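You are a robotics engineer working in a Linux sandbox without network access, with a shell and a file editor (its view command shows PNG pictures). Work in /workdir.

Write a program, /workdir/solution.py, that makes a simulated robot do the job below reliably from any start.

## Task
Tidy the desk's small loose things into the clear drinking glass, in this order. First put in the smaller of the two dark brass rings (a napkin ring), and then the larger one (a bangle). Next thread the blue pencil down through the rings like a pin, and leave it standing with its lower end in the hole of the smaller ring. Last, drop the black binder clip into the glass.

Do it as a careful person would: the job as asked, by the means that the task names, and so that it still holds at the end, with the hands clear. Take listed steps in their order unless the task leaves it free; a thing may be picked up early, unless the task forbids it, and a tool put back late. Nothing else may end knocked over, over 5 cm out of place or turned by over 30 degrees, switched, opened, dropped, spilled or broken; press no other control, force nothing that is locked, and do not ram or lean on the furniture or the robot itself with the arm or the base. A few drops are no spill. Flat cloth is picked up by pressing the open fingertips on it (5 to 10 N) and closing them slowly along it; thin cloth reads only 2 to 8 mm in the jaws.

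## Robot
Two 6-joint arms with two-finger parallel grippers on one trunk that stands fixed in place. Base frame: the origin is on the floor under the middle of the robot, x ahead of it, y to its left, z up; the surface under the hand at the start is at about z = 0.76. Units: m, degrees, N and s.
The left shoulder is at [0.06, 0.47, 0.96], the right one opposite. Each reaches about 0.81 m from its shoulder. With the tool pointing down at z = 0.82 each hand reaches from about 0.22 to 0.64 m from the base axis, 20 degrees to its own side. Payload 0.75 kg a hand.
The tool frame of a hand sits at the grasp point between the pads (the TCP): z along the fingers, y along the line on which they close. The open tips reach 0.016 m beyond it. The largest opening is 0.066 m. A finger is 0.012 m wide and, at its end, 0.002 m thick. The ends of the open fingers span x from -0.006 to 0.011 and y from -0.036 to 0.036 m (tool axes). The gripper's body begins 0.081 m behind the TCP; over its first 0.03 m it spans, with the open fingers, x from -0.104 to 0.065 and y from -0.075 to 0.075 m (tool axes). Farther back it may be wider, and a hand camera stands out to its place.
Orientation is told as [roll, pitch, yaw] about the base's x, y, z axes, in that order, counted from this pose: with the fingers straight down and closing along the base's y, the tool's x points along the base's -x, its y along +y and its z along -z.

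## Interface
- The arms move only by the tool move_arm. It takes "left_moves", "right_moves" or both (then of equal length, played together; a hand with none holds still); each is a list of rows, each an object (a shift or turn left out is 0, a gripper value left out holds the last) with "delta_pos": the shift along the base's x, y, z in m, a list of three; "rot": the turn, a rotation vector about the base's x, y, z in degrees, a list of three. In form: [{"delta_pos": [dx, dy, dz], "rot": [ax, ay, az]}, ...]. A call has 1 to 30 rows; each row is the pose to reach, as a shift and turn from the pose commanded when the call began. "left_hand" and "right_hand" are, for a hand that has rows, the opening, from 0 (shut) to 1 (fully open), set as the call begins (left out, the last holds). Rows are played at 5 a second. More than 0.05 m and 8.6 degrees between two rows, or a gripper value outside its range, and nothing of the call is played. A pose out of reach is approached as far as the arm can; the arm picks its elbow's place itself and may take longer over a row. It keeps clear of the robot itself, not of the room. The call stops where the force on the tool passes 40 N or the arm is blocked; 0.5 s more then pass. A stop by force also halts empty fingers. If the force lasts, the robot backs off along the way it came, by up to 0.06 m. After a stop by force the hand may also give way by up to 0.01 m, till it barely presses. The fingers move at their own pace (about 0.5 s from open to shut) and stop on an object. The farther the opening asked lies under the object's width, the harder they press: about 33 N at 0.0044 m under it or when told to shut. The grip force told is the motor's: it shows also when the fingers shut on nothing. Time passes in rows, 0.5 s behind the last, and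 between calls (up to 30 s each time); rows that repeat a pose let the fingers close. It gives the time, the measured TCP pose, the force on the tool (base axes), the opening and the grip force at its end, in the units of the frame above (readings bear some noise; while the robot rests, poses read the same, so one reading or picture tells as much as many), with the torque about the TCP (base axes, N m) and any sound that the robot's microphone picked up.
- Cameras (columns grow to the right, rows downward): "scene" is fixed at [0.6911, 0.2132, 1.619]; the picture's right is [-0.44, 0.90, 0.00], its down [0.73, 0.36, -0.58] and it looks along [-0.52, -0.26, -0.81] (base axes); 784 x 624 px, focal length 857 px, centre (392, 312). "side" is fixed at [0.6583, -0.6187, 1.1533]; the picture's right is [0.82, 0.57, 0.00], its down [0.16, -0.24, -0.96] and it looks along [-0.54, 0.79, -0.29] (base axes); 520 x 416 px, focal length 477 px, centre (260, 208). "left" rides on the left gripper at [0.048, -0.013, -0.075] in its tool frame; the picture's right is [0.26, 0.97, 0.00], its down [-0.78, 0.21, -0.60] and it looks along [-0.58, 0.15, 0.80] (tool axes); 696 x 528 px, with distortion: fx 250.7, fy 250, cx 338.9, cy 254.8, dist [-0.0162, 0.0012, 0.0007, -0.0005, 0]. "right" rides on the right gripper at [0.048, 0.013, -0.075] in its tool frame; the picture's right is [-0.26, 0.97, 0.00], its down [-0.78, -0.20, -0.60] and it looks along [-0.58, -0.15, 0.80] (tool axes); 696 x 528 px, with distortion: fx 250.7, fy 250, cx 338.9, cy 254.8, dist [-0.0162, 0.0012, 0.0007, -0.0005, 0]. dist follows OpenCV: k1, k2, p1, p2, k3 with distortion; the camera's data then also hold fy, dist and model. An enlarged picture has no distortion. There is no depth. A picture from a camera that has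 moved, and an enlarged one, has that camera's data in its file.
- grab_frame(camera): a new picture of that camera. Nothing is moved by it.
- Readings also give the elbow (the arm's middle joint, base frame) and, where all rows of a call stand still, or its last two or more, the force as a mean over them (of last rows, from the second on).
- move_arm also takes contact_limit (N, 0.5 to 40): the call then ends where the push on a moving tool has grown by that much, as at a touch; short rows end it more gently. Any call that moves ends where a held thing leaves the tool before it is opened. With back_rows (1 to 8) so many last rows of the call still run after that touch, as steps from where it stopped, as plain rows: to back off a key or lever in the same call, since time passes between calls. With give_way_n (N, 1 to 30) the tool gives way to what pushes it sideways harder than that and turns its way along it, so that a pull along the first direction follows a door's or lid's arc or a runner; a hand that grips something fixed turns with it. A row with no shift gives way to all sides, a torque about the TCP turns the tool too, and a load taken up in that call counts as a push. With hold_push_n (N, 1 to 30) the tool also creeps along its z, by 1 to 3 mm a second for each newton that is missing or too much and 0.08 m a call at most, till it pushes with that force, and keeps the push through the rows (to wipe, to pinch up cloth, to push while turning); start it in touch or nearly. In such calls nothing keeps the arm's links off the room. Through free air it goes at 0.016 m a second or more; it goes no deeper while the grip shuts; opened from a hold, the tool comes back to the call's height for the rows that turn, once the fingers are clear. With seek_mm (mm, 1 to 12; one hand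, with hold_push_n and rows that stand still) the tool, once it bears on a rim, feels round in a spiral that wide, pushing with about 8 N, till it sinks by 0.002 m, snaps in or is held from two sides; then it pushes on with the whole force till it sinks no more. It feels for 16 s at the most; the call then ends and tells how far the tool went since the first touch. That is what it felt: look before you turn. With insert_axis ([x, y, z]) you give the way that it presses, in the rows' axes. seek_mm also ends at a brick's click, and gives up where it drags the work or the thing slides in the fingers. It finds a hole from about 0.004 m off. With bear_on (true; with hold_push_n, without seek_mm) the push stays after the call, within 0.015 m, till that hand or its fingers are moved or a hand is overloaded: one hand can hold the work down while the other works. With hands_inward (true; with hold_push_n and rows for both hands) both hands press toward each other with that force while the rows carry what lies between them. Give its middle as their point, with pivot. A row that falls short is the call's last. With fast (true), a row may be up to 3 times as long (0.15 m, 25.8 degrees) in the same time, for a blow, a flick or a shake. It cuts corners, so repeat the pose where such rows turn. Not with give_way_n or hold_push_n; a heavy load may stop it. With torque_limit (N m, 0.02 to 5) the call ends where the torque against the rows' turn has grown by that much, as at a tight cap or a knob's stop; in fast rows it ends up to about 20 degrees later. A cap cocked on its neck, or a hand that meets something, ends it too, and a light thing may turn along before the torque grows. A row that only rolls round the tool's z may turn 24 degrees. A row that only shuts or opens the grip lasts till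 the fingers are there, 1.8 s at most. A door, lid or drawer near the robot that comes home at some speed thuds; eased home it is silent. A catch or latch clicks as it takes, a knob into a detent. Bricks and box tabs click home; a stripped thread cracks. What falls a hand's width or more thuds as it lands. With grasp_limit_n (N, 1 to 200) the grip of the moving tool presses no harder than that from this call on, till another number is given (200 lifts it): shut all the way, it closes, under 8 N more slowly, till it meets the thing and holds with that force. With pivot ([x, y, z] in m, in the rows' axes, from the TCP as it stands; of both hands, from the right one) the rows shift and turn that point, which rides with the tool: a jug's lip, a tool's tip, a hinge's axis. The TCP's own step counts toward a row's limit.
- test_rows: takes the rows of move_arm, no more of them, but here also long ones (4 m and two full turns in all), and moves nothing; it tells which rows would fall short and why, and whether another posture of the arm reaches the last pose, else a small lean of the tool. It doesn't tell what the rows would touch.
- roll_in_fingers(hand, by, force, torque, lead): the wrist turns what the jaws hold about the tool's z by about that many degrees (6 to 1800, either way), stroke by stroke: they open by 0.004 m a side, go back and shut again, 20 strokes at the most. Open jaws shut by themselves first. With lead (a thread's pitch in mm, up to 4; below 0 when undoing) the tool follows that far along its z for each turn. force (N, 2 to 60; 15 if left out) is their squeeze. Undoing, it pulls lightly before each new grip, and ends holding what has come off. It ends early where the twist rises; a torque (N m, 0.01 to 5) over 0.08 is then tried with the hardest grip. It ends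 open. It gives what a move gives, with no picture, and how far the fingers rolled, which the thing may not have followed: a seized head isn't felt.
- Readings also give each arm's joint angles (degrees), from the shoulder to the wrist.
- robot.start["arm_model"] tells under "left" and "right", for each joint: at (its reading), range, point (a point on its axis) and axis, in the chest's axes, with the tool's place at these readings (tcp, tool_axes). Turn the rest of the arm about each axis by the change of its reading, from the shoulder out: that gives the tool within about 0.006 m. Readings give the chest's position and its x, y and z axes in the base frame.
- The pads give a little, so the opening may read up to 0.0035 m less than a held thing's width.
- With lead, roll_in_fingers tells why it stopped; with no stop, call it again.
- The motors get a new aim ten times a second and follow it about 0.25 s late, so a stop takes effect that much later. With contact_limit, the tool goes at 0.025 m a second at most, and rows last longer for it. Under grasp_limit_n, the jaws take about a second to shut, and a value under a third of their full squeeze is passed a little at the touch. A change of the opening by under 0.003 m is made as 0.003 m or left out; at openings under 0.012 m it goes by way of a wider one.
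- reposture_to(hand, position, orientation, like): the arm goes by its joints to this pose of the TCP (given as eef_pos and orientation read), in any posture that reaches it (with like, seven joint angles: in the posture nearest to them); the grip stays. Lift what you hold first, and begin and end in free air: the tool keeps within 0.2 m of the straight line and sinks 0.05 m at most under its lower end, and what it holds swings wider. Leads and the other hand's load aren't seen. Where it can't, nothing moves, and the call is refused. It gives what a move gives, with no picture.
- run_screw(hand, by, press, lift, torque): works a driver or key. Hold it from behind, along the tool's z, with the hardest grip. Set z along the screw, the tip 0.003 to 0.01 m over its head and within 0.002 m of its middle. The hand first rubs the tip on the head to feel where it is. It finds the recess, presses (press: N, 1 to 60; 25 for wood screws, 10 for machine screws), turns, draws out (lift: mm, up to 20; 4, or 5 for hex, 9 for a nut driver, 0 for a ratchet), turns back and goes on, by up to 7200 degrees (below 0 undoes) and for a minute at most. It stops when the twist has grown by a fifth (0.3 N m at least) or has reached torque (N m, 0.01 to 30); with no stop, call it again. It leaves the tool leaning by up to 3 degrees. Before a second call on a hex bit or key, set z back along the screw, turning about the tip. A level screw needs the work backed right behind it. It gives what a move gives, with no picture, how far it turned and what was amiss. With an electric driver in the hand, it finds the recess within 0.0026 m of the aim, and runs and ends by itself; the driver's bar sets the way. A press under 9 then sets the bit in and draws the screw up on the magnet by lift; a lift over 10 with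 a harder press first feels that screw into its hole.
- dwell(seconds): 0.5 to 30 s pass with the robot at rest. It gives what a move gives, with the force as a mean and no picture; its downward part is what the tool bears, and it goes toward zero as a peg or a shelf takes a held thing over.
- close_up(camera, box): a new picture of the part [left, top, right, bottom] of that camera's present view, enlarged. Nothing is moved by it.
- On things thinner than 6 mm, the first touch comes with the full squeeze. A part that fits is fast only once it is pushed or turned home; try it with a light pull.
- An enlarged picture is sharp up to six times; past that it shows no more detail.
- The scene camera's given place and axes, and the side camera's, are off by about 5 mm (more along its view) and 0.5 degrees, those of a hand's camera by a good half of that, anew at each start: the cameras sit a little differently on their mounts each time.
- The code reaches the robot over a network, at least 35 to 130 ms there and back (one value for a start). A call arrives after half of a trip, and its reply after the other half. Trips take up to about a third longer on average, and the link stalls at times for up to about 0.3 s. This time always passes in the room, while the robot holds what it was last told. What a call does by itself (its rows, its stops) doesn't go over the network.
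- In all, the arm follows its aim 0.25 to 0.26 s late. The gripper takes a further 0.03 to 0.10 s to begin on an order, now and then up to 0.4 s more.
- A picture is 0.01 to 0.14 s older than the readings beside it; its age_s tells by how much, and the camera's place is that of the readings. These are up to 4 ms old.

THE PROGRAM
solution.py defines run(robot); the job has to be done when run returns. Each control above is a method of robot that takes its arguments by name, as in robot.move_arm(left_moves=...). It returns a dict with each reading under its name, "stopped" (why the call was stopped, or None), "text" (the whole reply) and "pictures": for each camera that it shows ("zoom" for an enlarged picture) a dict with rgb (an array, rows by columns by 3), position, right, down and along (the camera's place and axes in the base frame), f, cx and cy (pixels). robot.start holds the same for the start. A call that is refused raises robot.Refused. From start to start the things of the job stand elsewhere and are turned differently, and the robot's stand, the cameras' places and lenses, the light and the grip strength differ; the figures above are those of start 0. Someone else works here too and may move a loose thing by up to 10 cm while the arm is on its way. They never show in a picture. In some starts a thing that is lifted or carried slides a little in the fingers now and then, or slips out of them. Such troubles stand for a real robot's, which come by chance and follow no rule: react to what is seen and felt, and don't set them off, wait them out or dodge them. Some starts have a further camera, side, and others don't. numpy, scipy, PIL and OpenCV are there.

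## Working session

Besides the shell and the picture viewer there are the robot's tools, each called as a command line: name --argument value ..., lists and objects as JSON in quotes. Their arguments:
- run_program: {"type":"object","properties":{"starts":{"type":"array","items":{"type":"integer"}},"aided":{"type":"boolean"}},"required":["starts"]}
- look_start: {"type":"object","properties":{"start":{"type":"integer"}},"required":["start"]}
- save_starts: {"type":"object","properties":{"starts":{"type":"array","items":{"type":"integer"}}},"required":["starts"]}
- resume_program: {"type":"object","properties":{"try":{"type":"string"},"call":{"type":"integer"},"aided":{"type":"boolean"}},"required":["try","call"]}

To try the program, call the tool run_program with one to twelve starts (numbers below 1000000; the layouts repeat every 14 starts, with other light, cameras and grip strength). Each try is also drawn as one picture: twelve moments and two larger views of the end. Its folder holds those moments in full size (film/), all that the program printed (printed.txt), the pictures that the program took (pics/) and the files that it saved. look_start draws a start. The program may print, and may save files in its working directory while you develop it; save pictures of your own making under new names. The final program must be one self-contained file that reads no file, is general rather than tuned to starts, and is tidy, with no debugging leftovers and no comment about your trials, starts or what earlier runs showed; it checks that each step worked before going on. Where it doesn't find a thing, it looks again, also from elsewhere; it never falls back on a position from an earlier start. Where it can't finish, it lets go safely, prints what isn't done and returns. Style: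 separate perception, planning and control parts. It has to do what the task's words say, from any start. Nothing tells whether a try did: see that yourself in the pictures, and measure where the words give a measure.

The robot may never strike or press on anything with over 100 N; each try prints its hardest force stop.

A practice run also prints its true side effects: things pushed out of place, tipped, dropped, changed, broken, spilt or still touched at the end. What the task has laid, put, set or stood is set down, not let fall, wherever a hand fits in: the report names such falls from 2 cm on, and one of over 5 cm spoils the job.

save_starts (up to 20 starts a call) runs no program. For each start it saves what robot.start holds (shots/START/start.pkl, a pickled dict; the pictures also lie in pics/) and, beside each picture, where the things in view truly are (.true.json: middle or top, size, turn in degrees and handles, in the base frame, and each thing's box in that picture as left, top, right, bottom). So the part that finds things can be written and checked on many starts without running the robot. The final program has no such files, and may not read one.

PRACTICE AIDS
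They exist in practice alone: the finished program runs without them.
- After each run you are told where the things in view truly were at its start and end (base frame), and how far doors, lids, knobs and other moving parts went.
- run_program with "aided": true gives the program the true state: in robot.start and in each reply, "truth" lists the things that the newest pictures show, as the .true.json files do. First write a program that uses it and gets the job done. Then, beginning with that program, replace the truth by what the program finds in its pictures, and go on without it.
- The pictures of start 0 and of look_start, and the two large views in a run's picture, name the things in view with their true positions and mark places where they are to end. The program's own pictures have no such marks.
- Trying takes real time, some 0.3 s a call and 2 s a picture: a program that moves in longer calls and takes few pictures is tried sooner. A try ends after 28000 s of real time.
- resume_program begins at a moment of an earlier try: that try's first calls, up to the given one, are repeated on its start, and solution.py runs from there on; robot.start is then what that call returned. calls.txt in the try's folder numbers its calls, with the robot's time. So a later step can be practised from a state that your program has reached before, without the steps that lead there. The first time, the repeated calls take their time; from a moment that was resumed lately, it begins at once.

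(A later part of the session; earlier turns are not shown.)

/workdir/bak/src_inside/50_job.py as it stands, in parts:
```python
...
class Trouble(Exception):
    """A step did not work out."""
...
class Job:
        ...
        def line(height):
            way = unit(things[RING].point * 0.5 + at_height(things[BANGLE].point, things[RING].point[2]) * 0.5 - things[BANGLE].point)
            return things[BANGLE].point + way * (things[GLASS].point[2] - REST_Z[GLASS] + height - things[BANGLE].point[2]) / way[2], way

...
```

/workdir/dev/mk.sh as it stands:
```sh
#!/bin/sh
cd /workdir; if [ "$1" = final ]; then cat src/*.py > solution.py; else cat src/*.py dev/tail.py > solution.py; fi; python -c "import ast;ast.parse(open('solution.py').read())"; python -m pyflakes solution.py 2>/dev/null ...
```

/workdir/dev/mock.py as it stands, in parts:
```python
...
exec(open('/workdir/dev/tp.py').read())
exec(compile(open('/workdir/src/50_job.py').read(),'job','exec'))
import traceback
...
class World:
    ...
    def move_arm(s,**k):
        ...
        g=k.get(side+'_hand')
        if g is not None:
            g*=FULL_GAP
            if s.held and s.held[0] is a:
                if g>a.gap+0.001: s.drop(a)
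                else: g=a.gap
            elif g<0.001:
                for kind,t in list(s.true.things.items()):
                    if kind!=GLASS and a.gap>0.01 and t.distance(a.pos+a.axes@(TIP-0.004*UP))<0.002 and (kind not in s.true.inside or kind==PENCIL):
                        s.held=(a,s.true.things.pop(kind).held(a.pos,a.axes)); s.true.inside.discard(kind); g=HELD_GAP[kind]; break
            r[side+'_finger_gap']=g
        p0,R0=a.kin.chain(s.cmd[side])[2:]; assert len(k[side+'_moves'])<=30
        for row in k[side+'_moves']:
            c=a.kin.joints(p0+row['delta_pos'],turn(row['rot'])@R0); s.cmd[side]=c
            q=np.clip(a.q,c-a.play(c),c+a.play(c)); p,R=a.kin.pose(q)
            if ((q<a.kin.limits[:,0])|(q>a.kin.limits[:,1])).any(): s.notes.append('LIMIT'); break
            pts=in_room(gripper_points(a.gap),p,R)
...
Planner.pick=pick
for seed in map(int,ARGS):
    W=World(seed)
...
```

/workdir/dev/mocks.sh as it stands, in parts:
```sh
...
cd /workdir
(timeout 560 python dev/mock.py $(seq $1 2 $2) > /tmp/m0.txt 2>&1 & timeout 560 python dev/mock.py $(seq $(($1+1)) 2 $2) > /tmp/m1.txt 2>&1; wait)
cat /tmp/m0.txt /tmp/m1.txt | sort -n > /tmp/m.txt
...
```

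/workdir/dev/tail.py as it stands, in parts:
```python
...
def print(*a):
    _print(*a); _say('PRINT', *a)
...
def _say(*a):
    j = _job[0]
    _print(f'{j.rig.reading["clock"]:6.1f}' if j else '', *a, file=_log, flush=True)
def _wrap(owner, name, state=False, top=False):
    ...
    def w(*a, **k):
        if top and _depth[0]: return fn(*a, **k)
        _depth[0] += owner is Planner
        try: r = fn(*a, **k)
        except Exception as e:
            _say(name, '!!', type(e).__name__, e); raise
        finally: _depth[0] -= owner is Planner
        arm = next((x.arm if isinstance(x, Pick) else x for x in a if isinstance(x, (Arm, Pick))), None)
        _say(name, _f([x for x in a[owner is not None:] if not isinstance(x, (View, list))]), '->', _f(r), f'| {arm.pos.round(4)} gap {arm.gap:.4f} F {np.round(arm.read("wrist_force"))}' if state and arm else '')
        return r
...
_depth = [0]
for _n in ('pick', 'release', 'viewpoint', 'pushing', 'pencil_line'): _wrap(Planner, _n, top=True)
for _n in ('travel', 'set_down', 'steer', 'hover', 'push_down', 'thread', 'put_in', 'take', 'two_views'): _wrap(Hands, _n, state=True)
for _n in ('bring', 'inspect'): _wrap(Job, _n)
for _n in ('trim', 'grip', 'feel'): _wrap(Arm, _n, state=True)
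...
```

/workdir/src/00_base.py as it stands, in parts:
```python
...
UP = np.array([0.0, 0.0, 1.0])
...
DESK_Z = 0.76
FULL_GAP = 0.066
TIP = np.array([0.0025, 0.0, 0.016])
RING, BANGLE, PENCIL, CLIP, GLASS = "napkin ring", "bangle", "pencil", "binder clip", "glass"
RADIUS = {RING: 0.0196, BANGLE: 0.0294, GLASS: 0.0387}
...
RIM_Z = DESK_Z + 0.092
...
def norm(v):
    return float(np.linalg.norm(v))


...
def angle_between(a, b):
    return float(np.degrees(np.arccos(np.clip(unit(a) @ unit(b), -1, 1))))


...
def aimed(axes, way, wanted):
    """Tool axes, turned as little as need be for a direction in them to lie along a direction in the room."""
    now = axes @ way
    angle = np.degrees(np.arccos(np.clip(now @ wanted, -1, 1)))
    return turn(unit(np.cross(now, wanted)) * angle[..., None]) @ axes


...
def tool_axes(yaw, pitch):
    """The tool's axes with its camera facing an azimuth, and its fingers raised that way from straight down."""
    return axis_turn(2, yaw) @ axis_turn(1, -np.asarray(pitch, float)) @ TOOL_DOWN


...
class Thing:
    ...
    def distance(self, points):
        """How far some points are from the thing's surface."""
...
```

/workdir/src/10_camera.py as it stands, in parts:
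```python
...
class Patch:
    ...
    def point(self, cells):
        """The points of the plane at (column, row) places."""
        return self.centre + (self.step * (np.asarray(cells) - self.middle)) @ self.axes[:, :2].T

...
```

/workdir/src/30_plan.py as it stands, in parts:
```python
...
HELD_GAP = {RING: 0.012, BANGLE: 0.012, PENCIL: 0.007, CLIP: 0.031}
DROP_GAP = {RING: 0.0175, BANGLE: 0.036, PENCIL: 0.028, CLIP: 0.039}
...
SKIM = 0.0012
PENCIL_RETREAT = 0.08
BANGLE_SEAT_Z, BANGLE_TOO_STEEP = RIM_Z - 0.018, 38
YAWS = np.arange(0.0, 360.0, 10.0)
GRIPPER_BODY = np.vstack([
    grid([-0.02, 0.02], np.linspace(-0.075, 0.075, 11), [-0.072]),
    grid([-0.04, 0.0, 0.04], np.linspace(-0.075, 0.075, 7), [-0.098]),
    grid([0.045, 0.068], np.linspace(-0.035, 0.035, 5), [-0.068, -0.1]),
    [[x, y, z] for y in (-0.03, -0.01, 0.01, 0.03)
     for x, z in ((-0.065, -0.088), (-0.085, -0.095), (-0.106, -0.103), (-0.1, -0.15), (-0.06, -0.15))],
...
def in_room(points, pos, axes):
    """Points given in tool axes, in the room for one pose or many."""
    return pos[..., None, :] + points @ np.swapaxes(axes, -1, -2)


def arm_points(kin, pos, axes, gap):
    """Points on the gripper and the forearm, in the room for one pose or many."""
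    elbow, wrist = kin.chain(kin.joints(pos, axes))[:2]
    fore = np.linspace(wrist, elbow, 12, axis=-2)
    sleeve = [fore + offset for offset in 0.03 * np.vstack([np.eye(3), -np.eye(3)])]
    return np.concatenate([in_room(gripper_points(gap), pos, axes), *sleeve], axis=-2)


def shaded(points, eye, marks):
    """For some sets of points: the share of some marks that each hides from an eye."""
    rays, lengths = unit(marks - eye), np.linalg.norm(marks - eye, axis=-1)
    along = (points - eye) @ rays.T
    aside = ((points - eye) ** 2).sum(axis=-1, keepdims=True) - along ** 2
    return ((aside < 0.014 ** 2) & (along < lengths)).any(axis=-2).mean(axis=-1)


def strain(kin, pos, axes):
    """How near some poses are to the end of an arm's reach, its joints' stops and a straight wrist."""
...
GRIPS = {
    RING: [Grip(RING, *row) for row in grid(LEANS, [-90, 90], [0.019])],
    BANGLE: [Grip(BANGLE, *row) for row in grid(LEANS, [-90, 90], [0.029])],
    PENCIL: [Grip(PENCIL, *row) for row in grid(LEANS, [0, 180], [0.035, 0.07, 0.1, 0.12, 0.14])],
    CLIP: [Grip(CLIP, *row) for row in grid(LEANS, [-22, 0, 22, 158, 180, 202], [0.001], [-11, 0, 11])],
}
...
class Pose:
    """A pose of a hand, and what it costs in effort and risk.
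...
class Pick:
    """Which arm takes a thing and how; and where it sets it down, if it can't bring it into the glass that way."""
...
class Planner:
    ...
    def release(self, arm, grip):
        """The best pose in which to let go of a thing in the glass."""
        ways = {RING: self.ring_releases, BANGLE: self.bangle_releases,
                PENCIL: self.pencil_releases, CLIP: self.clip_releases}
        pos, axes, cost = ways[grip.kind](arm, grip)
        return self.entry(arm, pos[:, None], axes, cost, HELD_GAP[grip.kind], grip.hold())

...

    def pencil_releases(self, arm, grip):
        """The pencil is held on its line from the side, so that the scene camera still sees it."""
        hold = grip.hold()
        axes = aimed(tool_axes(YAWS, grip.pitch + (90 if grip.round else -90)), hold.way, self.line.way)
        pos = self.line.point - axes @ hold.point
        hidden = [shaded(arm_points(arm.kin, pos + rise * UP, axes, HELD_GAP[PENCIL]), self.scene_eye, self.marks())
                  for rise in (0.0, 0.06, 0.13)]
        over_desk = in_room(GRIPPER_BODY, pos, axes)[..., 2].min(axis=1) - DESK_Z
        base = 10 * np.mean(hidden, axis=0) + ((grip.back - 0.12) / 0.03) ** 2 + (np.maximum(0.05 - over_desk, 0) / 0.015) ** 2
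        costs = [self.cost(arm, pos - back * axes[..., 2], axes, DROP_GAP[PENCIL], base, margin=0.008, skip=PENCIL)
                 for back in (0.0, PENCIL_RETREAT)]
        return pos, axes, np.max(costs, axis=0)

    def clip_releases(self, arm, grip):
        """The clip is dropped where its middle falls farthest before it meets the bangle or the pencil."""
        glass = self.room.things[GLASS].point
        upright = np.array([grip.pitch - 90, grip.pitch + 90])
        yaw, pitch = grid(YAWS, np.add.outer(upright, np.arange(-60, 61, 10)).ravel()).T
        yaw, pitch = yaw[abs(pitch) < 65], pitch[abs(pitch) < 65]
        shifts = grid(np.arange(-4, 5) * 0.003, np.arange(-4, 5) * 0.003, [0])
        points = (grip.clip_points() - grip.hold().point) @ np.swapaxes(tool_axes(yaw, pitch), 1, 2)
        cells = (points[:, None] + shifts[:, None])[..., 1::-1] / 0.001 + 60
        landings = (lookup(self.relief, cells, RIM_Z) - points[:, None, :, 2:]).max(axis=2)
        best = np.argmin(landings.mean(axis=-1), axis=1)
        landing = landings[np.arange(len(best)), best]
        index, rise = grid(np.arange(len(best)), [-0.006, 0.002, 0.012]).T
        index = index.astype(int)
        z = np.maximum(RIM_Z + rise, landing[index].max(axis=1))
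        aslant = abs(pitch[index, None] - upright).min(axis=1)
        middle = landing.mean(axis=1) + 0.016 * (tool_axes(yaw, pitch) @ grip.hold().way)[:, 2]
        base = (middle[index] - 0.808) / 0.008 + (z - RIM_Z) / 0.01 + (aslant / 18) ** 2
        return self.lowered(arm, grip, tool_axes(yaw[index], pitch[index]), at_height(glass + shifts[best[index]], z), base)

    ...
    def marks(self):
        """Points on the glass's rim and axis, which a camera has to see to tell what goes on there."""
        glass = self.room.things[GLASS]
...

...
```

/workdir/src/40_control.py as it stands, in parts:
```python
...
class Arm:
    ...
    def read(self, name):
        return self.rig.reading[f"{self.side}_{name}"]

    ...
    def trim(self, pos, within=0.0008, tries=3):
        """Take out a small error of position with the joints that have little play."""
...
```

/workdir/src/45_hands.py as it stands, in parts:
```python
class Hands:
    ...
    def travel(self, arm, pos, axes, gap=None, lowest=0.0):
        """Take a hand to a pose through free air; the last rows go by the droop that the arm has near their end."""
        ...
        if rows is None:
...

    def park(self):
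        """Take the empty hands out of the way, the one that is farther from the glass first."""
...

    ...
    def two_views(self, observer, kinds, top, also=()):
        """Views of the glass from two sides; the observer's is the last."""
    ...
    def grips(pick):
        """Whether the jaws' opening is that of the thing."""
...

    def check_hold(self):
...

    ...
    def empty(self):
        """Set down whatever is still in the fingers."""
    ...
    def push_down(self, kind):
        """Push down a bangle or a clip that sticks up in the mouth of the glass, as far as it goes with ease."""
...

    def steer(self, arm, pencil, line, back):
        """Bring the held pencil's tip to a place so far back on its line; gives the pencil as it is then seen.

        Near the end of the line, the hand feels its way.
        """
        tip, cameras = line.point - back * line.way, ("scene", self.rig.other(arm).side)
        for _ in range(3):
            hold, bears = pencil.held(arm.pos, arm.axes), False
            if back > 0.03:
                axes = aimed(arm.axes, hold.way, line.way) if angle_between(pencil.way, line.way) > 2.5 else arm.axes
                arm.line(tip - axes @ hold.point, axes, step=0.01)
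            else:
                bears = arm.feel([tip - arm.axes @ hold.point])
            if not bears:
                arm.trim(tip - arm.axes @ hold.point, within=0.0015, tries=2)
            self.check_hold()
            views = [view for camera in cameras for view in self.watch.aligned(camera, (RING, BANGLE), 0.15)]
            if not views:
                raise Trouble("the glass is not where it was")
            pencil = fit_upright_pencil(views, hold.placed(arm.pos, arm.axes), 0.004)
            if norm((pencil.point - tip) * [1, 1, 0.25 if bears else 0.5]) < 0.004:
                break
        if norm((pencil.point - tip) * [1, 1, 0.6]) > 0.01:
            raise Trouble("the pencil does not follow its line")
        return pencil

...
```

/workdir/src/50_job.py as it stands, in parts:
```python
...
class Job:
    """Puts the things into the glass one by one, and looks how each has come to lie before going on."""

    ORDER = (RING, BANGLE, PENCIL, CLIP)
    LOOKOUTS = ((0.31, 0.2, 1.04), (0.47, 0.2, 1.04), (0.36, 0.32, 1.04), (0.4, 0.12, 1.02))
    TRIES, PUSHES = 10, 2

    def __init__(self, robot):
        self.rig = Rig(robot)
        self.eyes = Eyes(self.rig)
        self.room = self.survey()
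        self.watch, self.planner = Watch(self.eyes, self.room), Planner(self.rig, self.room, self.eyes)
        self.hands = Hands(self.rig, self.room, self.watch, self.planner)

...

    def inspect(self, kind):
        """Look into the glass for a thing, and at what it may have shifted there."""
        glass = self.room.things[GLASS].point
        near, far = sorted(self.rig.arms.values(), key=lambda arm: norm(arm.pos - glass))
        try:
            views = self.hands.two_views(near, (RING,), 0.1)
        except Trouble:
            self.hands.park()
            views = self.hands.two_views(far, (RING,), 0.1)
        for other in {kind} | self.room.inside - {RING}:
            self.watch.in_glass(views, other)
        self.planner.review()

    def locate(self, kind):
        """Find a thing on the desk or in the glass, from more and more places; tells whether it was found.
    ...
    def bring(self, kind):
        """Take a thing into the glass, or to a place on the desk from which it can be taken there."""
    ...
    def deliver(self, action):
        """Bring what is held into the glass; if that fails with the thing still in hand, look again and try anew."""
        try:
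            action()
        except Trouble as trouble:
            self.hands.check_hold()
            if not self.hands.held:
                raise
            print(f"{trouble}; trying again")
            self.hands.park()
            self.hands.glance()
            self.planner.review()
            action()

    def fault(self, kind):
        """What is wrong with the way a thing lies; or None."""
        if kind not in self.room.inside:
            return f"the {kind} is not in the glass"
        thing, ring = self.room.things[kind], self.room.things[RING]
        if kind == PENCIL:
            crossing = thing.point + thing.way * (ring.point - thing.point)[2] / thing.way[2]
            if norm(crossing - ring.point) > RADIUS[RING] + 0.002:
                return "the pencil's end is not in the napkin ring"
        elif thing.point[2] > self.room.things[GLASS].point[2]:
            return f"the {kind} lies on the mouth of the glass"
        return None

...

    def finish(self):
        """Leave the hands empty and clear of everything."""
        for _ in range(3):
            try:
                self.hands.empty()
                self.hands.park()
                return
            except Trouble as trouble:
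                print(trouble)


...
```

resume_program --try "026_start40" --call 106 --aided true

```text
start 40: the program ran to its end; ended at 575 s after 233 calls; force stops 0; side effects: none; picture: runs/028_start40/film.png
truly, at the start (base frame, m): napkin ring middle [0.303, -0.093, 0.766], turned 61.0 degrees; tumbler middle [0.33, 0.1, 0.806], turned -90.0 degrees; brass bangle middle [0.435, -0.122, 0.766], turned -7.0 degrees; pencil middle [0.25, 0.35, 0.764], turned 85.0 degrees; binder clip middle [0.438, 0.054, 0.768], turned -98.0 degrees; lid middle [0.575, 0.13, 0.844], turned -90.0 degrees; letter middle [0.41, -0.345, 0.787], its own corners [[0.273, -0.268, 0.79], [0.301, -0.455, 0.77], [0.547, -0.422, 0.789], [0.518, -0.235, 0.766]], 100% lying open; stapled manual middle [0.425, -0.31, 0.763], turned -82.0 degrees; lid middle [0.54, 0.07, 0.799], turned -90.0 degrees; usb stick middle [0.54, -0.1, 0.764], turned -20.0 degrees; monitor middle [0.7, -0.115, 0.975], turned -88.0 degrees; balm jar middle [0.54, 0.07, 0.781], turned -90.0 degrees; vitamin bottle middle [0.575, 0.13, 0.804], turned -90.0 degrees
truly, at the end (base frame, m): tumbler middle [0.331, 0.1, 0.806], turned -88.0 degrees; brass bangle middle [0.331, 0.1, 0.836], turned -127.0 degrees; pencil middle [0.319, 0.12, 0.85], turned -61.0 degrees; binder clip middle [0.335, 0.09, 0.809], turned -160.0 degrees; letter middle [0.41, -0.345, 0.787], its own corners [[0.273, -0.268, 0.79], [0.301, -0.455, 0.77], [0.547, -0.422, 0.789], [0.518, -0.235, 0.766]], 100% lying open; keyboard middle [0.445, -0.425, 0.778], turned -52.0 degrees; keyboard enter key middle [0.486, -0.472, 0.786], slid to -0.0 (shut 0.0, open 0.003); stapled manual middle [0.425,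 -0.31, 0.763], turned -82.0 degrees; file folder middle [0.47, 0.45, 0.764], turned -30.0 degrees; legal pad middle [0.37, -0.58, 0.763], turned 10.0 degrees; file folder middle [0.51, 0.426, 0.781], turned 14.0 degrees; stapled report middle [0.5, 0.42, 0.773], turned -70.0 degrees; letter middle [0.55, 0.42, 0.803], its own corners [[0.374, 0.413, 0.803], [0.512, 0.248, 0.803], [0.726, 0.427, 0.803], [0.587, 0.592, 0.803]], 100% lying open; stapled report middle [0.54, 0.42, 0.79], turned -30.0 degrees; file folder middle [0.55, 0.402, 0.798], turned 58.0 degrees; keyboard print key middle [0.551, -0.463, 0.786], slid to -0.0 (shut 0.0, open 0.003)
truly, parts that move: monitor power key slides from 0 (shut) to 3 (open) mm: -0 at the start, -0 to -0 on the way, -0 at the end; keyboard enter key slides from 0 (shut) to 3 (open) mm: -0 at the start, -0 to -0 on the way, -0 at the end; keyboard print key slides from 0 (shut) to 3 (open) mm: -0 at the start, -0 to -0 on the way, -0 at the end; keyboard sleep key slides from 0 (shut) to 3 (open) mm: -0 at the start, -0 to -0 on the way, -0 at the end
the pencil has moved
```

```bash
cd /workdir; awk '/pushing/{f=1} f' runs/028_start40/log.txt | grep -v -e 'joints allow' -e ' pic ' | sed 's/ -> None//; s/\] \+/] /g; s/  \+/ /g; s/ lag.*//' | cut -c1-160 | head -48; grep -n -e steer -e ' feel' runs/028_start40/log.txt | sed 's/\] \+/] /g; s/  \+/ /g' | cut -c1-60,130-290
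```

```text
 286.1 pushing [left bangle] -> Pose([0.3211 0.1014 0.8498] yaw 250 p -4 c1.9) 
 286.1 pushing [right bangle] -> Pose([0.3209 0.1019 0.8499] yaw 70 p 20 c11.6) 
 286.1 pushing [left bangle] -> Pose([0.3211 0.1014 0.8498] yaw 250 p -4 c1.9) 
 292.2 travel [left [0.3114 0.0765 0.9692] yaw 250 p -4 0.0480] | [0.3105 0.0766 0.9692] gap 0.0478 F [-9. 14. -3.]
 292.2 glass [left None 0.0000] -> <glass [0.3257 0.1063 0.8454] [0. 0. 1.] s0.67> 
 293.7 glass [left None 0.0000] -> <glass [0.327 0.1053 0.847 ] [0. 0. 1.] s0.71> 
 295.4 low [0.3259 0.103 0.8872] F [-2. 2. 3.]
 296.3 low [0.3256 0.1025 0.8879] F [-9. 11. -2.]
 297.1 low [0.3258 0.1023 0.8882] F [-9. 12. -2.]
 297.1 trim [[0.3257 0.102 0.8888]] | [0.3258 0.1023 0.8882] gap 0.0478 F [-9. 12. -2.]
 297.1 glass [left None -0.0020] -> <glass [0.3294 0.1026 0.8484] [0. 0. 1.] s0.66> 
 298.2 low [0.3288 0.0993 0.8918] F [-8. 14. -1.]
 299.0 low [0.3273 0.0984 0.8893] F [ 2. -3. 4.]
 299.8 low [0.3272 0.0992 0.8899] F [-10. 13. -1.]
 300.7 low [0.328 0.0991 0.8909] F [-10. 13. -1.]
 300.7 trim [[0.328 0.0992 0.8902]] | [0.328 0.0991 0.8909] gap 0.0478 F [-10. 13. -1.]
 300.7 glass [left None -0.0006] -> <glass [0.3291 0.1027 0.8483] [0. 0. 1.] s0.67> 
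 300.7 hover [left functools.partial(<bound method _wrap.<locals>.w of <<run_pa 0.0480] -> Pose([0.3278 0.0993 0.849 ] yaw 250 p -4 c1.9) | [0.328 0.0991 0.8909
 301.9 low [0.3292 0.0992 0.8843] F [ 1. -3. 6.]
 302.8 low [0.3287 0.0997 0.883 ] F [ 1. -1. 6.]
 303.6 low [0.3275 0.0992 0.8823] F [ 2. -1. 6.]
 303.6 trim [[0.3278 0.0993 0.8828]] | [0.3275 0.0992 0.8823] gap 0.0478 F [ 2. -1. 6.]
 304.4 low [0.3273 0.0992 0.8787] F [ 1. -0. 6.]
 305.2 low [0.3276 0.0986 0.8752] F [ 1. -3. 6.]
 306.1 low [0.3271 0.0994 0.871 ] F [ 0. -1. 6.]
 306.9 low [0.3273 0.0989 0.8679] F [ 1. -2. 7.]
 307.8 low [0.3281 0.0997 0.8658] F [ 0. -3. 6.]
 308.6 low [0.3285 0.0995 0.8622] F [ 1. -3. 6.]
 309.4 low [0.328 0.098 0.8608] F [ 1. -3. 10.]
 310.2 low [0.3275 0.0978 0.8583] F [ 4. -9. 12.]
 311.1 low [0.3274 0.0976 0.8582] F [ 2. -4. 2.]
 311.1 feel [arr(4, 3)] -> True | [0.3274 0.0976 0.8582] gap 0.0473 F [ 2. -4. 2.]
 312.1 low [0.3265 0.0983 0.8703] F [ 0. -0. -9.]
 313.1 low [0.3281 0.0993 0.8902] F [ 1. -0. -8.]
 314.6 push_down [bangle] 
 314.6 viewpoint [left []] -> Pose([0.3065 0.1415 0.9653] yaw 315 p 24 c0.1) 
 319.1 travel [left [0.3065 0.1415 0.9653] yaw 315 p 24 0.0660] | [0.3073 0.142 0.9661] gap 0.0658 F [ 9. -13. 0.]
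 319.1 TRUE napkin ring [0.331, 0.1, 0.778] -20.0 0
 319.1 TRUE tumbler [0.331, 0.1, 0.806] -88.0 0
 319.1 TRUE brass bangle [0.331, 0.1, 0.836] -127.0 24
 319.1 align 0.62 shift [ 2.2 11.2 -11.7] tilt [ 0.3 2.5 -0. ] grain 0.35
 319.1 align 0.42 shift [ 1. 6.9 -6.1] tilt [-0.5 -1.1 -0. ] grain 0.48
 319.1 two_views [left [napkin ring] 0.1000] -> [view view] | [0.3073 0.142 0.9661] gap 0.0658 F [ 9. -13. 0.]
 319.1 fit_ring [<bangle [0.3291 0.1027 0.851 ] [0. 0. 1.] s0.00> [[0] [0] arr(11,)] arr(17,)] -> <bangle [0.3311 0.1027 0.8378] [ 0.01 -0.38 0.93] s0.61> 
 319.1 pencil_line [] -> <pencil [0.3279 0.1047 0.7732] [ 0.03 0. -1. ] s0.01> 
 319.1 inspect [bangle] 
 325.1 travel [left [0.3 0.42 1.06] yaw 0 p 0] | [0.2998 0.4195 1.0617] gap 0.0658 F [ 3. -2. -7.]
 325.1 glass_moved [] -> False 
80: 311.1 feel [arr(4, 3)] -> True | [0.3274 0.0976 0.8582] 
148: 360.9 feel [] -> True | [0.2876 0.226 0.7792] gap 0.028
181: 380.8 steer [left <pencil [0.307 0.1062 0.8995] [ 0.06 0.01> 0.1000] -> <pencil [0.309 0.1114 0.8742] [ 0.1 -0.04 -0.99] s2.00> | [0.3237 0.1328 1.0267] gap 0.0055 F [ 2. -3. 4.]
190: 386.4 steer [left <pencil [0.309 0.1114 0.8742] [ 0.1 -s0.01> 0.0500] -> <pencil [0.3165 0.109 0.822 ] [ 0.11 -0.04 -0.99] s2.00> | [0.3331 0.13 0.9747] gap 0.0055 F [0. 1. 2.]
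191: 394.4 feel [] -> False | [0.3362 0.1295 0.9492] gap 0.0
199: 395.2 steer [left <pencil [0.3165 0.109 0.822 ] [ 0.11  s0.01> 0.0220] -> <pencil [0.3195 0.1097 0.7965] [ 0.11 -0.04 -0.99] s2.00> | [0.3363 0.1293 0.9477] gap 0.0055 F [-4. 3. 5.]
202: 402.4 feel [] -> False | [0.3388 0.1271 0.9238] gap 0.0
212: 403.2 steer [left <pencil [0.3195 0.1097 0.7965] [ 0.11] s0.01> -0.0020] -> <pencil [0.3211 0.1088 0.7705] [ 0.12 -0.06 -0.99] s2.00> | [0.3383 0.1273 0.9219] gap 0.0055 F [-10. 4. 7.]
265: 459.6 feel [] -> True | [0.4196 0.0576 0.7806] gap 0.04
286: 485.8 feel [] -> True | [ 0.3029 -0.0843 0.7777] gap 0.
321: 522.0 feel [] -> True | [ 0.2926 -0.0873 0.7776] gap 0.
```

```bash
cd /workdir; cat > dev/t23.py <<'E'
"""pencil's end against the ring: as measured and in truth"""
import re, sys, glob, numpy as np
def nums(s): return [float(x) for x in re.findall(r'-?\d+\.?\d*(?:e-?\d+)?', s)]
for r in sorted(sum([glob.glob(f'/workdir/runs/{p}*') for p in sys.argv[1:]], [])):
    try: L = open(r + '/log.txt').read().split('\n')
    except Exception: continue
    ring = pen = off = None; out = []
    for l in L:
        if 'TRUE napkin' in l: ring = np.array(nums(l.split('ring')[1]))
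        if 'TRUE pencil' in l: pen = nums(l.split('pencil')[1])
        if 'fit_ring' in l and '-> <napkin' in l: fr = np.array(nums(l.split('-> <napkin')[1])); pend = True
        if 'fit_standing_pencil' in l and pen and pen[2] > 0.8:
            floor = np.array(nums(l.split('fit_standing_pencil')[1].split('->')[0])[:3]); v = np.array(nums(l.split('-> <pencil')[1]))
            if off is None: off = fr[:3] - gl0
            rp = floor + off; rp[2] = fr[2]
            c = v[:3] + v[3:6] * (rp[2] - v[2]) / v[5]
            lean = np.arccos(min((pen[2] - .7725) / .086, 1)); a = np.radians(pen[3]); w = np.array([np.cos(a) * np.sin(lean), np.sin(a) * np.sin(lean), -np.cos(lean)])
            tc = np.array(pen[:3]) + w * (0.778 - pen[2]) / w[2]
            out.append(f'{1000*np.linalg.norm(c-rp):.0f}/{1000*np.linalg.norm((tc-ring[:3])[:2]):.0f} s{v[6]:.2f} ({1000*np.linalg.norm((c-floor)[:2]):.0f})')
        if 'fit_ring [<napkin' in l: gl0 = np.array(nums(l.split('fit_ring [<napkin')[1])[:3])
    print(r[14:], ' | '.join(out))
E
python dev/t23.py 025 026 028; grep -H 'Not done' runs/02[4-8]*/printed.txt
```

```text
025_start27 16/10 s1.14 (16) | 11/10 s1.49 (11)
025_start28 13/11 s1.32 (11) | 19/10 s1.23 (16)
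025_start29 12/9 s1.02 (12) | 14/10 s1.38 (13)
025_start30 13/9 s1.67 (17) | 11/9 s1.35 (15)
025_start31 
025_start32 34/10 s0.63 (34) | 12/9 s1.40 (10)
025_start33 11/10 s1.31 (12) | 11/10 s1.17 (12)
025_start34 21/11 s0.95 (19)
025_start35 
025_start36 12/10 s1.33 (12) | 10/12 s1.33 (13)
025_start37 14/9 s1.06 (15) | 12/11 s1.02 (13)
025_start38 
026_start39 13/11 s1.15 (11) | 10/11 s1.26 (7) | 13/9 s1.49 (14)
026_start40 13/9 s0.96 (13) | 6/4 s1.11 (6)
026_start41 12/9 s1.53 (9) | 10/11 s1.71 (6)
026_start42 14/9 s0.92 (14) | 10/9 s0.98 (11) | 9/9 s0.77 (10)
026_start43 11/9 s0.97 (10) | 9/10 s1.21 (9)
026_start44 16/10 s0.74 (14) | 10/10 s1.38 (12) | 19/9 s1.07 (21)
028_start40 8/9 s0.98 (6) | 15/11 s1.16 (12)
```

```bash
cd /workdir; python - <<'E'
def sub(f,a,b):
    s=open(f).read(); assert s.count(a)==1,(f,a,s.count(a)); open(f,'w').write(s.replace(a,b))
s=open('src/30_plan.py').read()
a=s.index('    def pencil_releases(self, arm, grip):'); b=s.index('    def clip_releases(self')
s=s[:a]+'''    def pencil_holds(self, arm, grip, pencil, gap):
        """Poses that hold a standing pencil from the side, so that the scene camera still sees it; and their cost."""
        hold = grip.hold()
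        axes = aimed(tool_axes(YAWS, grip.pitch + (90 if grip.round else -90)), hold.way, pencil.way)
        pos = pencil.point - axes @ hold.point
        hidden = [shaded(arm_points(arm.kin, pos + rise * UP, axes, HELD_GAP[PENCIL]), self.scene_eye, self.marks())
                  for rise in (0.0, 0.06, 0.13)]
        too_low = np.maximum(DESK_Z + 0.05 - in_room(GRIPPER_BODY, pos, axes)[..., 2].min(axis=1), 0)
        base = 10 * np.mean(hidden, axis=0) + ((grip.back - 0.12) / 0.03) ** 2 + (too_low / 0.015) ** 2
        costs = [self.cost(arm, pos - back * axes[..., 2], axes, gap, base, margin=0.008, skip=PENCIL)
                 for back in (0.0, PENCIL_RETREAT)]
        return pos, axes, np.max(costs, axis=0)

    def pencil_releases(self, arm, grip):
        return self.pencil_holds(arm, grip, self.line, DROP_GAP[PENCIL])

    def retrieval(self):
        """The best way to take the pencil that stands in the glass by its top: the pick, and the pose for it."""
        pencil, options = self.room.things[PENCIL], []
        for arm in self.rig.arms.values():
            for grip in [grip for grip in GRIPS[PENCIL] if grip.back > 0.13]:
                pos, axes, cost = self.pencil_holds(arm, grip, pencil, FULL_GAP)
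                cost = cost + strain(arm.kin, pos - PENCIL_DRAW * pencil.way, axes) + self.release(arm, grip).cost
                best = np.argmin(cost)
                options.append((Pick(arm, grip, cost=cost[best]), Pose(pos[best], axes[best])))
        return min(options, key=lambda option: option[0].cost)

'''+s[b:]
open('src/30_plan.py','w').write(s)
sub('src/30_plan.py','PENCIL_RETREAT = 0.08\n','PENCIL_RETREAT, PENCIL_DRAW = 0.08, 0.115\n')
sub('src/45_hands.py','''    def steer(self, arm, pencil, line, back):''','''    def draw_out(self):
        """Take the pencil that stands in the glass by its top, and draw it out lengthwise."""
        self.park()
        pick, pose = self.planner.retrieval()
        if not np.isfinite(pick.cost):
            raise Trouble("the pencil can't be taken out of the glass")
        arm, ahead = pick.arm, pose.axes[:, 2]
        self.travel(arm, pose.pos - PENCIL_RETREAT * ahead, pose.axes, FULL_GAP)
        arm.line(pose.pos + 0.012 * ahead, pose.axes, step=0.01)
        arm.trim(pose.pos + 0.012 * ahead)
        for gap in (0.045, 0.03, 0.018, 0.0):
            arm.grip(gap)
        if not self.grips(pick):
            arm.grip(FULL_GAP)
            arm.line(pose.pos - PENCIL_RETREAT * ahead)
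            raise Trouble("the fingers missed the pencil")
        self.held = pick
        self.room.inside.remove(PENCIL)
        arm.line(arm.pos - PENCIL_DRAW * self.room.things.pop(PENCIL).way, step=0.01)
        self.check_hold()

    def steer(self, arm, pencil, line, back):''')
s=open('src/50_job.py').read()
a=s.index('    def fault(self, kind):'); b=s.index('    def finish(self):')
s=s[:a]+'''    def pencil_strays(self):
        """Whether the pencil is clearly seen to stand beside the napkin ring."""
        pencil, ring = self.room.things[PENCIL], self.room.things[RING]
        crossing = pencil.point + pencil.way * (ring.point - pencil.point)[2] / pencil.way[2]
        return pencil.score > 0.7 and norm(crossing - ring.point) > RADIUS[RING] + 0.003

    def needs_mending(self, kind):
        """Whether a thing in the glass has to be handled again; a stray pencil is first looked at from elsewhere.

        The bangle and the clip may catch in the mouth, and the bangle may stand too steeply for the rest to pass.
        """
        if kind == PENCIL:
            if self.pencil_strays():
                self.inspect(RING, by_far_hand=True)
            return self.pencil_strays()
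        thing = self.room.things[kind]
        steep = kind == BANGLE and angle_between(thing.way, UP) >= BANGLE_TOO_STEEP
        return steep or kind != RING and thing.point[2] > RIM_Z - 0.012

    def mend(self, kind):
        if kind == PENCIL:
            self.hands.draw_out()
            self.deliver(self.hands.thread)
        else:
            self.hands.push_down(kind)
            self.inspect(kind)

    def do(self, kind):
        mends = 0
        for _ in range(self.TRIES):
            try:
                self.hands.empty()
                if not self.locate(kind):
                    break
                if kind not in self.room.inside:
                    self.bring(kind)
                elif mends < self.MENDS and self.needs_mending(kind):
                    mends += 1
                    self.mend(kind)
                else:
                    break
            except Trouble as trouble:
                print(trouble)
        if kind not in self.room.inside:
            raise Trouble(f"the {kind} could not be {'brought in' if kind in self.room.things else 'found'}")

    def fault(self, kind):
        """What is wrong with the way a thing lies; or None."""
        if kind not in self.room.inside:
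            return f"the {kind} is not in the glass"
        if kind == PENCIL:
            return "the pencil's end is not in the napkin ring" if self.pencil_strays() else None
        if self.room.things[kind].point[2] > self.room.things[GLASS].point[2]:
            return f"the {kind} lies on the mouth of the glass"
        return None

'''+s[b:]
open('src/50_job.py','w').write(s)
sub('src/50_job.py','TRIES, PUSHES = 10, 2','TRIES, MENDS = 10, 2')
sub('src/50_job.py','''    def inspect(self, kind):
        """Look into the glass for a thing, and at what it may have shifted there."""
        glass = self.room.things[GLASS].point
        near, far = sorted(self.rig.arms.values(), key=lambda arm: norm(arm.pos - glass))
        try:
            views = self.hands.two_views(near, (RING,), 0.1)
        except Trouble:
            self.hands.park()
            views = self.hands.two_views(far, (RING,), 0.1)
''','''    def inspect(self, kind, by_far_hand=False):
        """Look into the glass for a thing, and at what it may have shifted there."""
        glass = self.room.things[GLASS].point
        first, second = sorted(self.rig.arms.values(), key=lambda arm: norm(arm.pos - glass), reverse=by_far_hand)
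        try:
            if by_far_hand:
                self.hands.park()
            views = self.hands.two_views(first, (RING,), 0.1)
        except Trouble:
            self.hands.park()
            views = self.hands.two_views(second, (RING,), 0.1)
''')
sub('src/50_job.py','''    except Trouble as trouble:
        print(f"Given up: {trouble}")
''','''    except Exception as trouble:
        print(f"Given up: {trouble}")
''')
s=open('dev/tail.py').read()
s=s.replace("('pick', 'release', 'viewpoint', 'pushing', 'pencil_line')","('pick', 'release', 'viewpoint', 'pushing', 'pencil_line', 'retrieval')").replace("'steer', 'hover',","'steer', 'draw_out', 'hover',").replace("('bring', 'inspect')","('bring', 'inspect', 'do', 'pencil_strays')")
s=s.replace("_say(name, '!!', type(e).__name__, e); raise","_say(name, '!!', type(e).__name__, e, '' if isinstance(e, Trouble) else traceback.format_exc()[-900:]); raise")
open('dev/tail.py','w').write(s)
open('dev/force_mend.py','w').write('''
_needs = Job.needs_mending; _forced = []
def _force(self, kind):
    if kind == PENCIL and not _forced:
        _forced.append(1); self.inspect(RING, by_far_hand=True); self.pencil_strays(); return True
    return _needs(self, kind)
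Job.needs_mending = _force
''')
s=open('dev/mock.py').read()
s=s.replace("for seed in map(int,ARGS):","import os\nif os.environ.get('MEND'): exec(open('/workdir/dev/force_mend.py').read())\nfor seed in map(int,ARGS):\n    _forced=[]")
s=s.replace("t.distance(a.pos+a.axes@(TIP-0.004*UP))<0.002 and","min(t.distance(a.pos+a.axes@(TIP-d*UP)) for d in ((0.004,0.016) if kind in s.true.inside else (0.004,)))<0.002 and")
open('dev/mock.py','w').write(s)
E
sh dev/mk.sh; MEND=1 sh dev/mocks.sh 0 27; cut -c1-170 /tmp/m.txt
```

```text
ok 23 relays 14
0 OK 262 clut 0.02  glass 0.025  na2 moved glas [ 0.38 -0.05] 'glass-moved' na2 ba0 pe6 bi5 slip bind 'binder clip-slipped' bi8
1 OK 163 clut 0.029  glass 0.03  na2 ba1 moved penc [0.4  0.19] pe2 slip penc 'pencil-slipped' bi5
2 OK 252 clut 0.016  glass 0.021  na2 moved glas [0.34 0.02] 'glass-moved' na8 ba0 pe5 bi8
3 OK 279 clut 0.02  glass 0.033  na7 moved glas [0.32 0.08] 'glass-moved' na3 ba0 pe3 bi18R bi3
4 OK 207 clut 0.007 take glass 0.015  na7 moved bind [ 0.49 -0.06] ba1 slip bang 'bangle-slipped' ba7 pe13 slip penc 'pencil-slipped' bi10 slip bind 'binder clip-slipped'
5 OK 291 clut 0.041  glass 0.028  na5 moved bind [ 0.58 -0.05] slip napk 'napkin ring-slipped' na9 ba0 slip bang 'bangle-slipped' ba0 slip bang 'bangle-slipped' ba3 slip 
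6 OK 224 clut 0.049  glass 0.028  na4 moved penc [0.24 0.18] ba0 pe5 bi5
7 OK 224 clut 0.012  glass 0.02  na3 moved glas [ 0.46 -0.03] 'glass-moved' na2 slip napk 'napkin ring-slipped' na4 ba0 pe20R pe5 'glass is not where it was; trying agai'
8 OK 237 clut 0.036  glass 0.039  na2 moved bind [ 0.4  -0.06] ba2 pe3 bi11R bi5
9 OK 270 clut 0.041  glass 0.021  na2 slip napk 'napkin ring-slipped' na2 slip napk 'napkin ring-slipped' na7 moved penc [0.32 0.18] ba0 pe1 bi12R bi6
10 OK 248 clut 0.044  glass 0.023  na2 moved bind [ 0.43 -0.09] ba1 pe2 bi4 slip bind 'binder clip-slipped'
11 OK 256 clut 0.032  glass 0.023  na2 moved napk [ 0.33 -0.  ] 'napkin ring-moved' na7 ba0 pe11R pe2 bi8
12 OK 280 clut 0.054  glass 0.022  na4 moved bind [0.39 0.  ] ba0 pe3 bi17R bi7
13 OK 252 clut 0.042  glass 0.006 touch_down<take na2 moved glas [ 0.4 -0. ] 'glass-moved' na2 slip napk 'napkin ring-slipped' na12 ba1 pe3 slip penc 'pencil-slipped' pe4
14 OK 312 clut 0.02  glass 0.015  na2 moved napk [0.25 0.05] 'napkin ring-moved' na2 slip napk 'napkin ring-slipped' na11 ba0 slip bang 'bangle-slipped' ba0 slip bang 'ba
15 OK 338 clut 0.014  glass 0.019  na2 moved glas [ 0.32 -0.02] 'glass-moved' na9 ba1 pe3 bi9 slip bind 'binder clip-slipped' bi23R bi6 slip bind 'binder clip-slipped' bi
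16 OK 182 clut 0.007 touch_down<take glass 0.017  na2 moved penc [0.45 0.11] ba0 pe15 bi8
17 OK 316 clut -0.02 touch_down<take glass 0.01  na7 slip napk 'napkin ring-slipped' na7 moved bind [0.49 0.07] slip napk 'napkin ring-slipped' na11 ba0 slip bang 'bangle
18 OK 272 clut 0.014  glass 0.026  na7 moved glas [0.28 0.04] 'glass-moved' na2 ba1 pe1 'glass is not where it was; trying agai' bi7 slip bind 've was stopped: slipped' b
19 OK 207 clut 0.052  glass 0.028  na5 moved penc [0.47 0.12] ba0 pe1 'pencil-moved' pe2 bi18R bi4
20 OK 207 clut 0.047  glass 0.04  na4 moved glas [0.38 0.14] 'hand can't get into the glass; trying ' 'hand can't get into the glass' na2 ba3 pe5 'glass is not where it w
22 OK 240 clut 0.004 touch_down<take glass 0.029  na2 moved bind [ 0.47 -0.09] ba2 pe2 slip penc 'pencil-slipped' pe12R pe2 bi14
24 OK 213 clut 0.035  glass 0.031  na2 moved bang [ 0.46 -0.12] ba1 pe1 bi5
```

```bash
cd /workdir; sh dev/mk.sh; cat dev/force_mend.py >> solution.py
```

```text
(no output)
```

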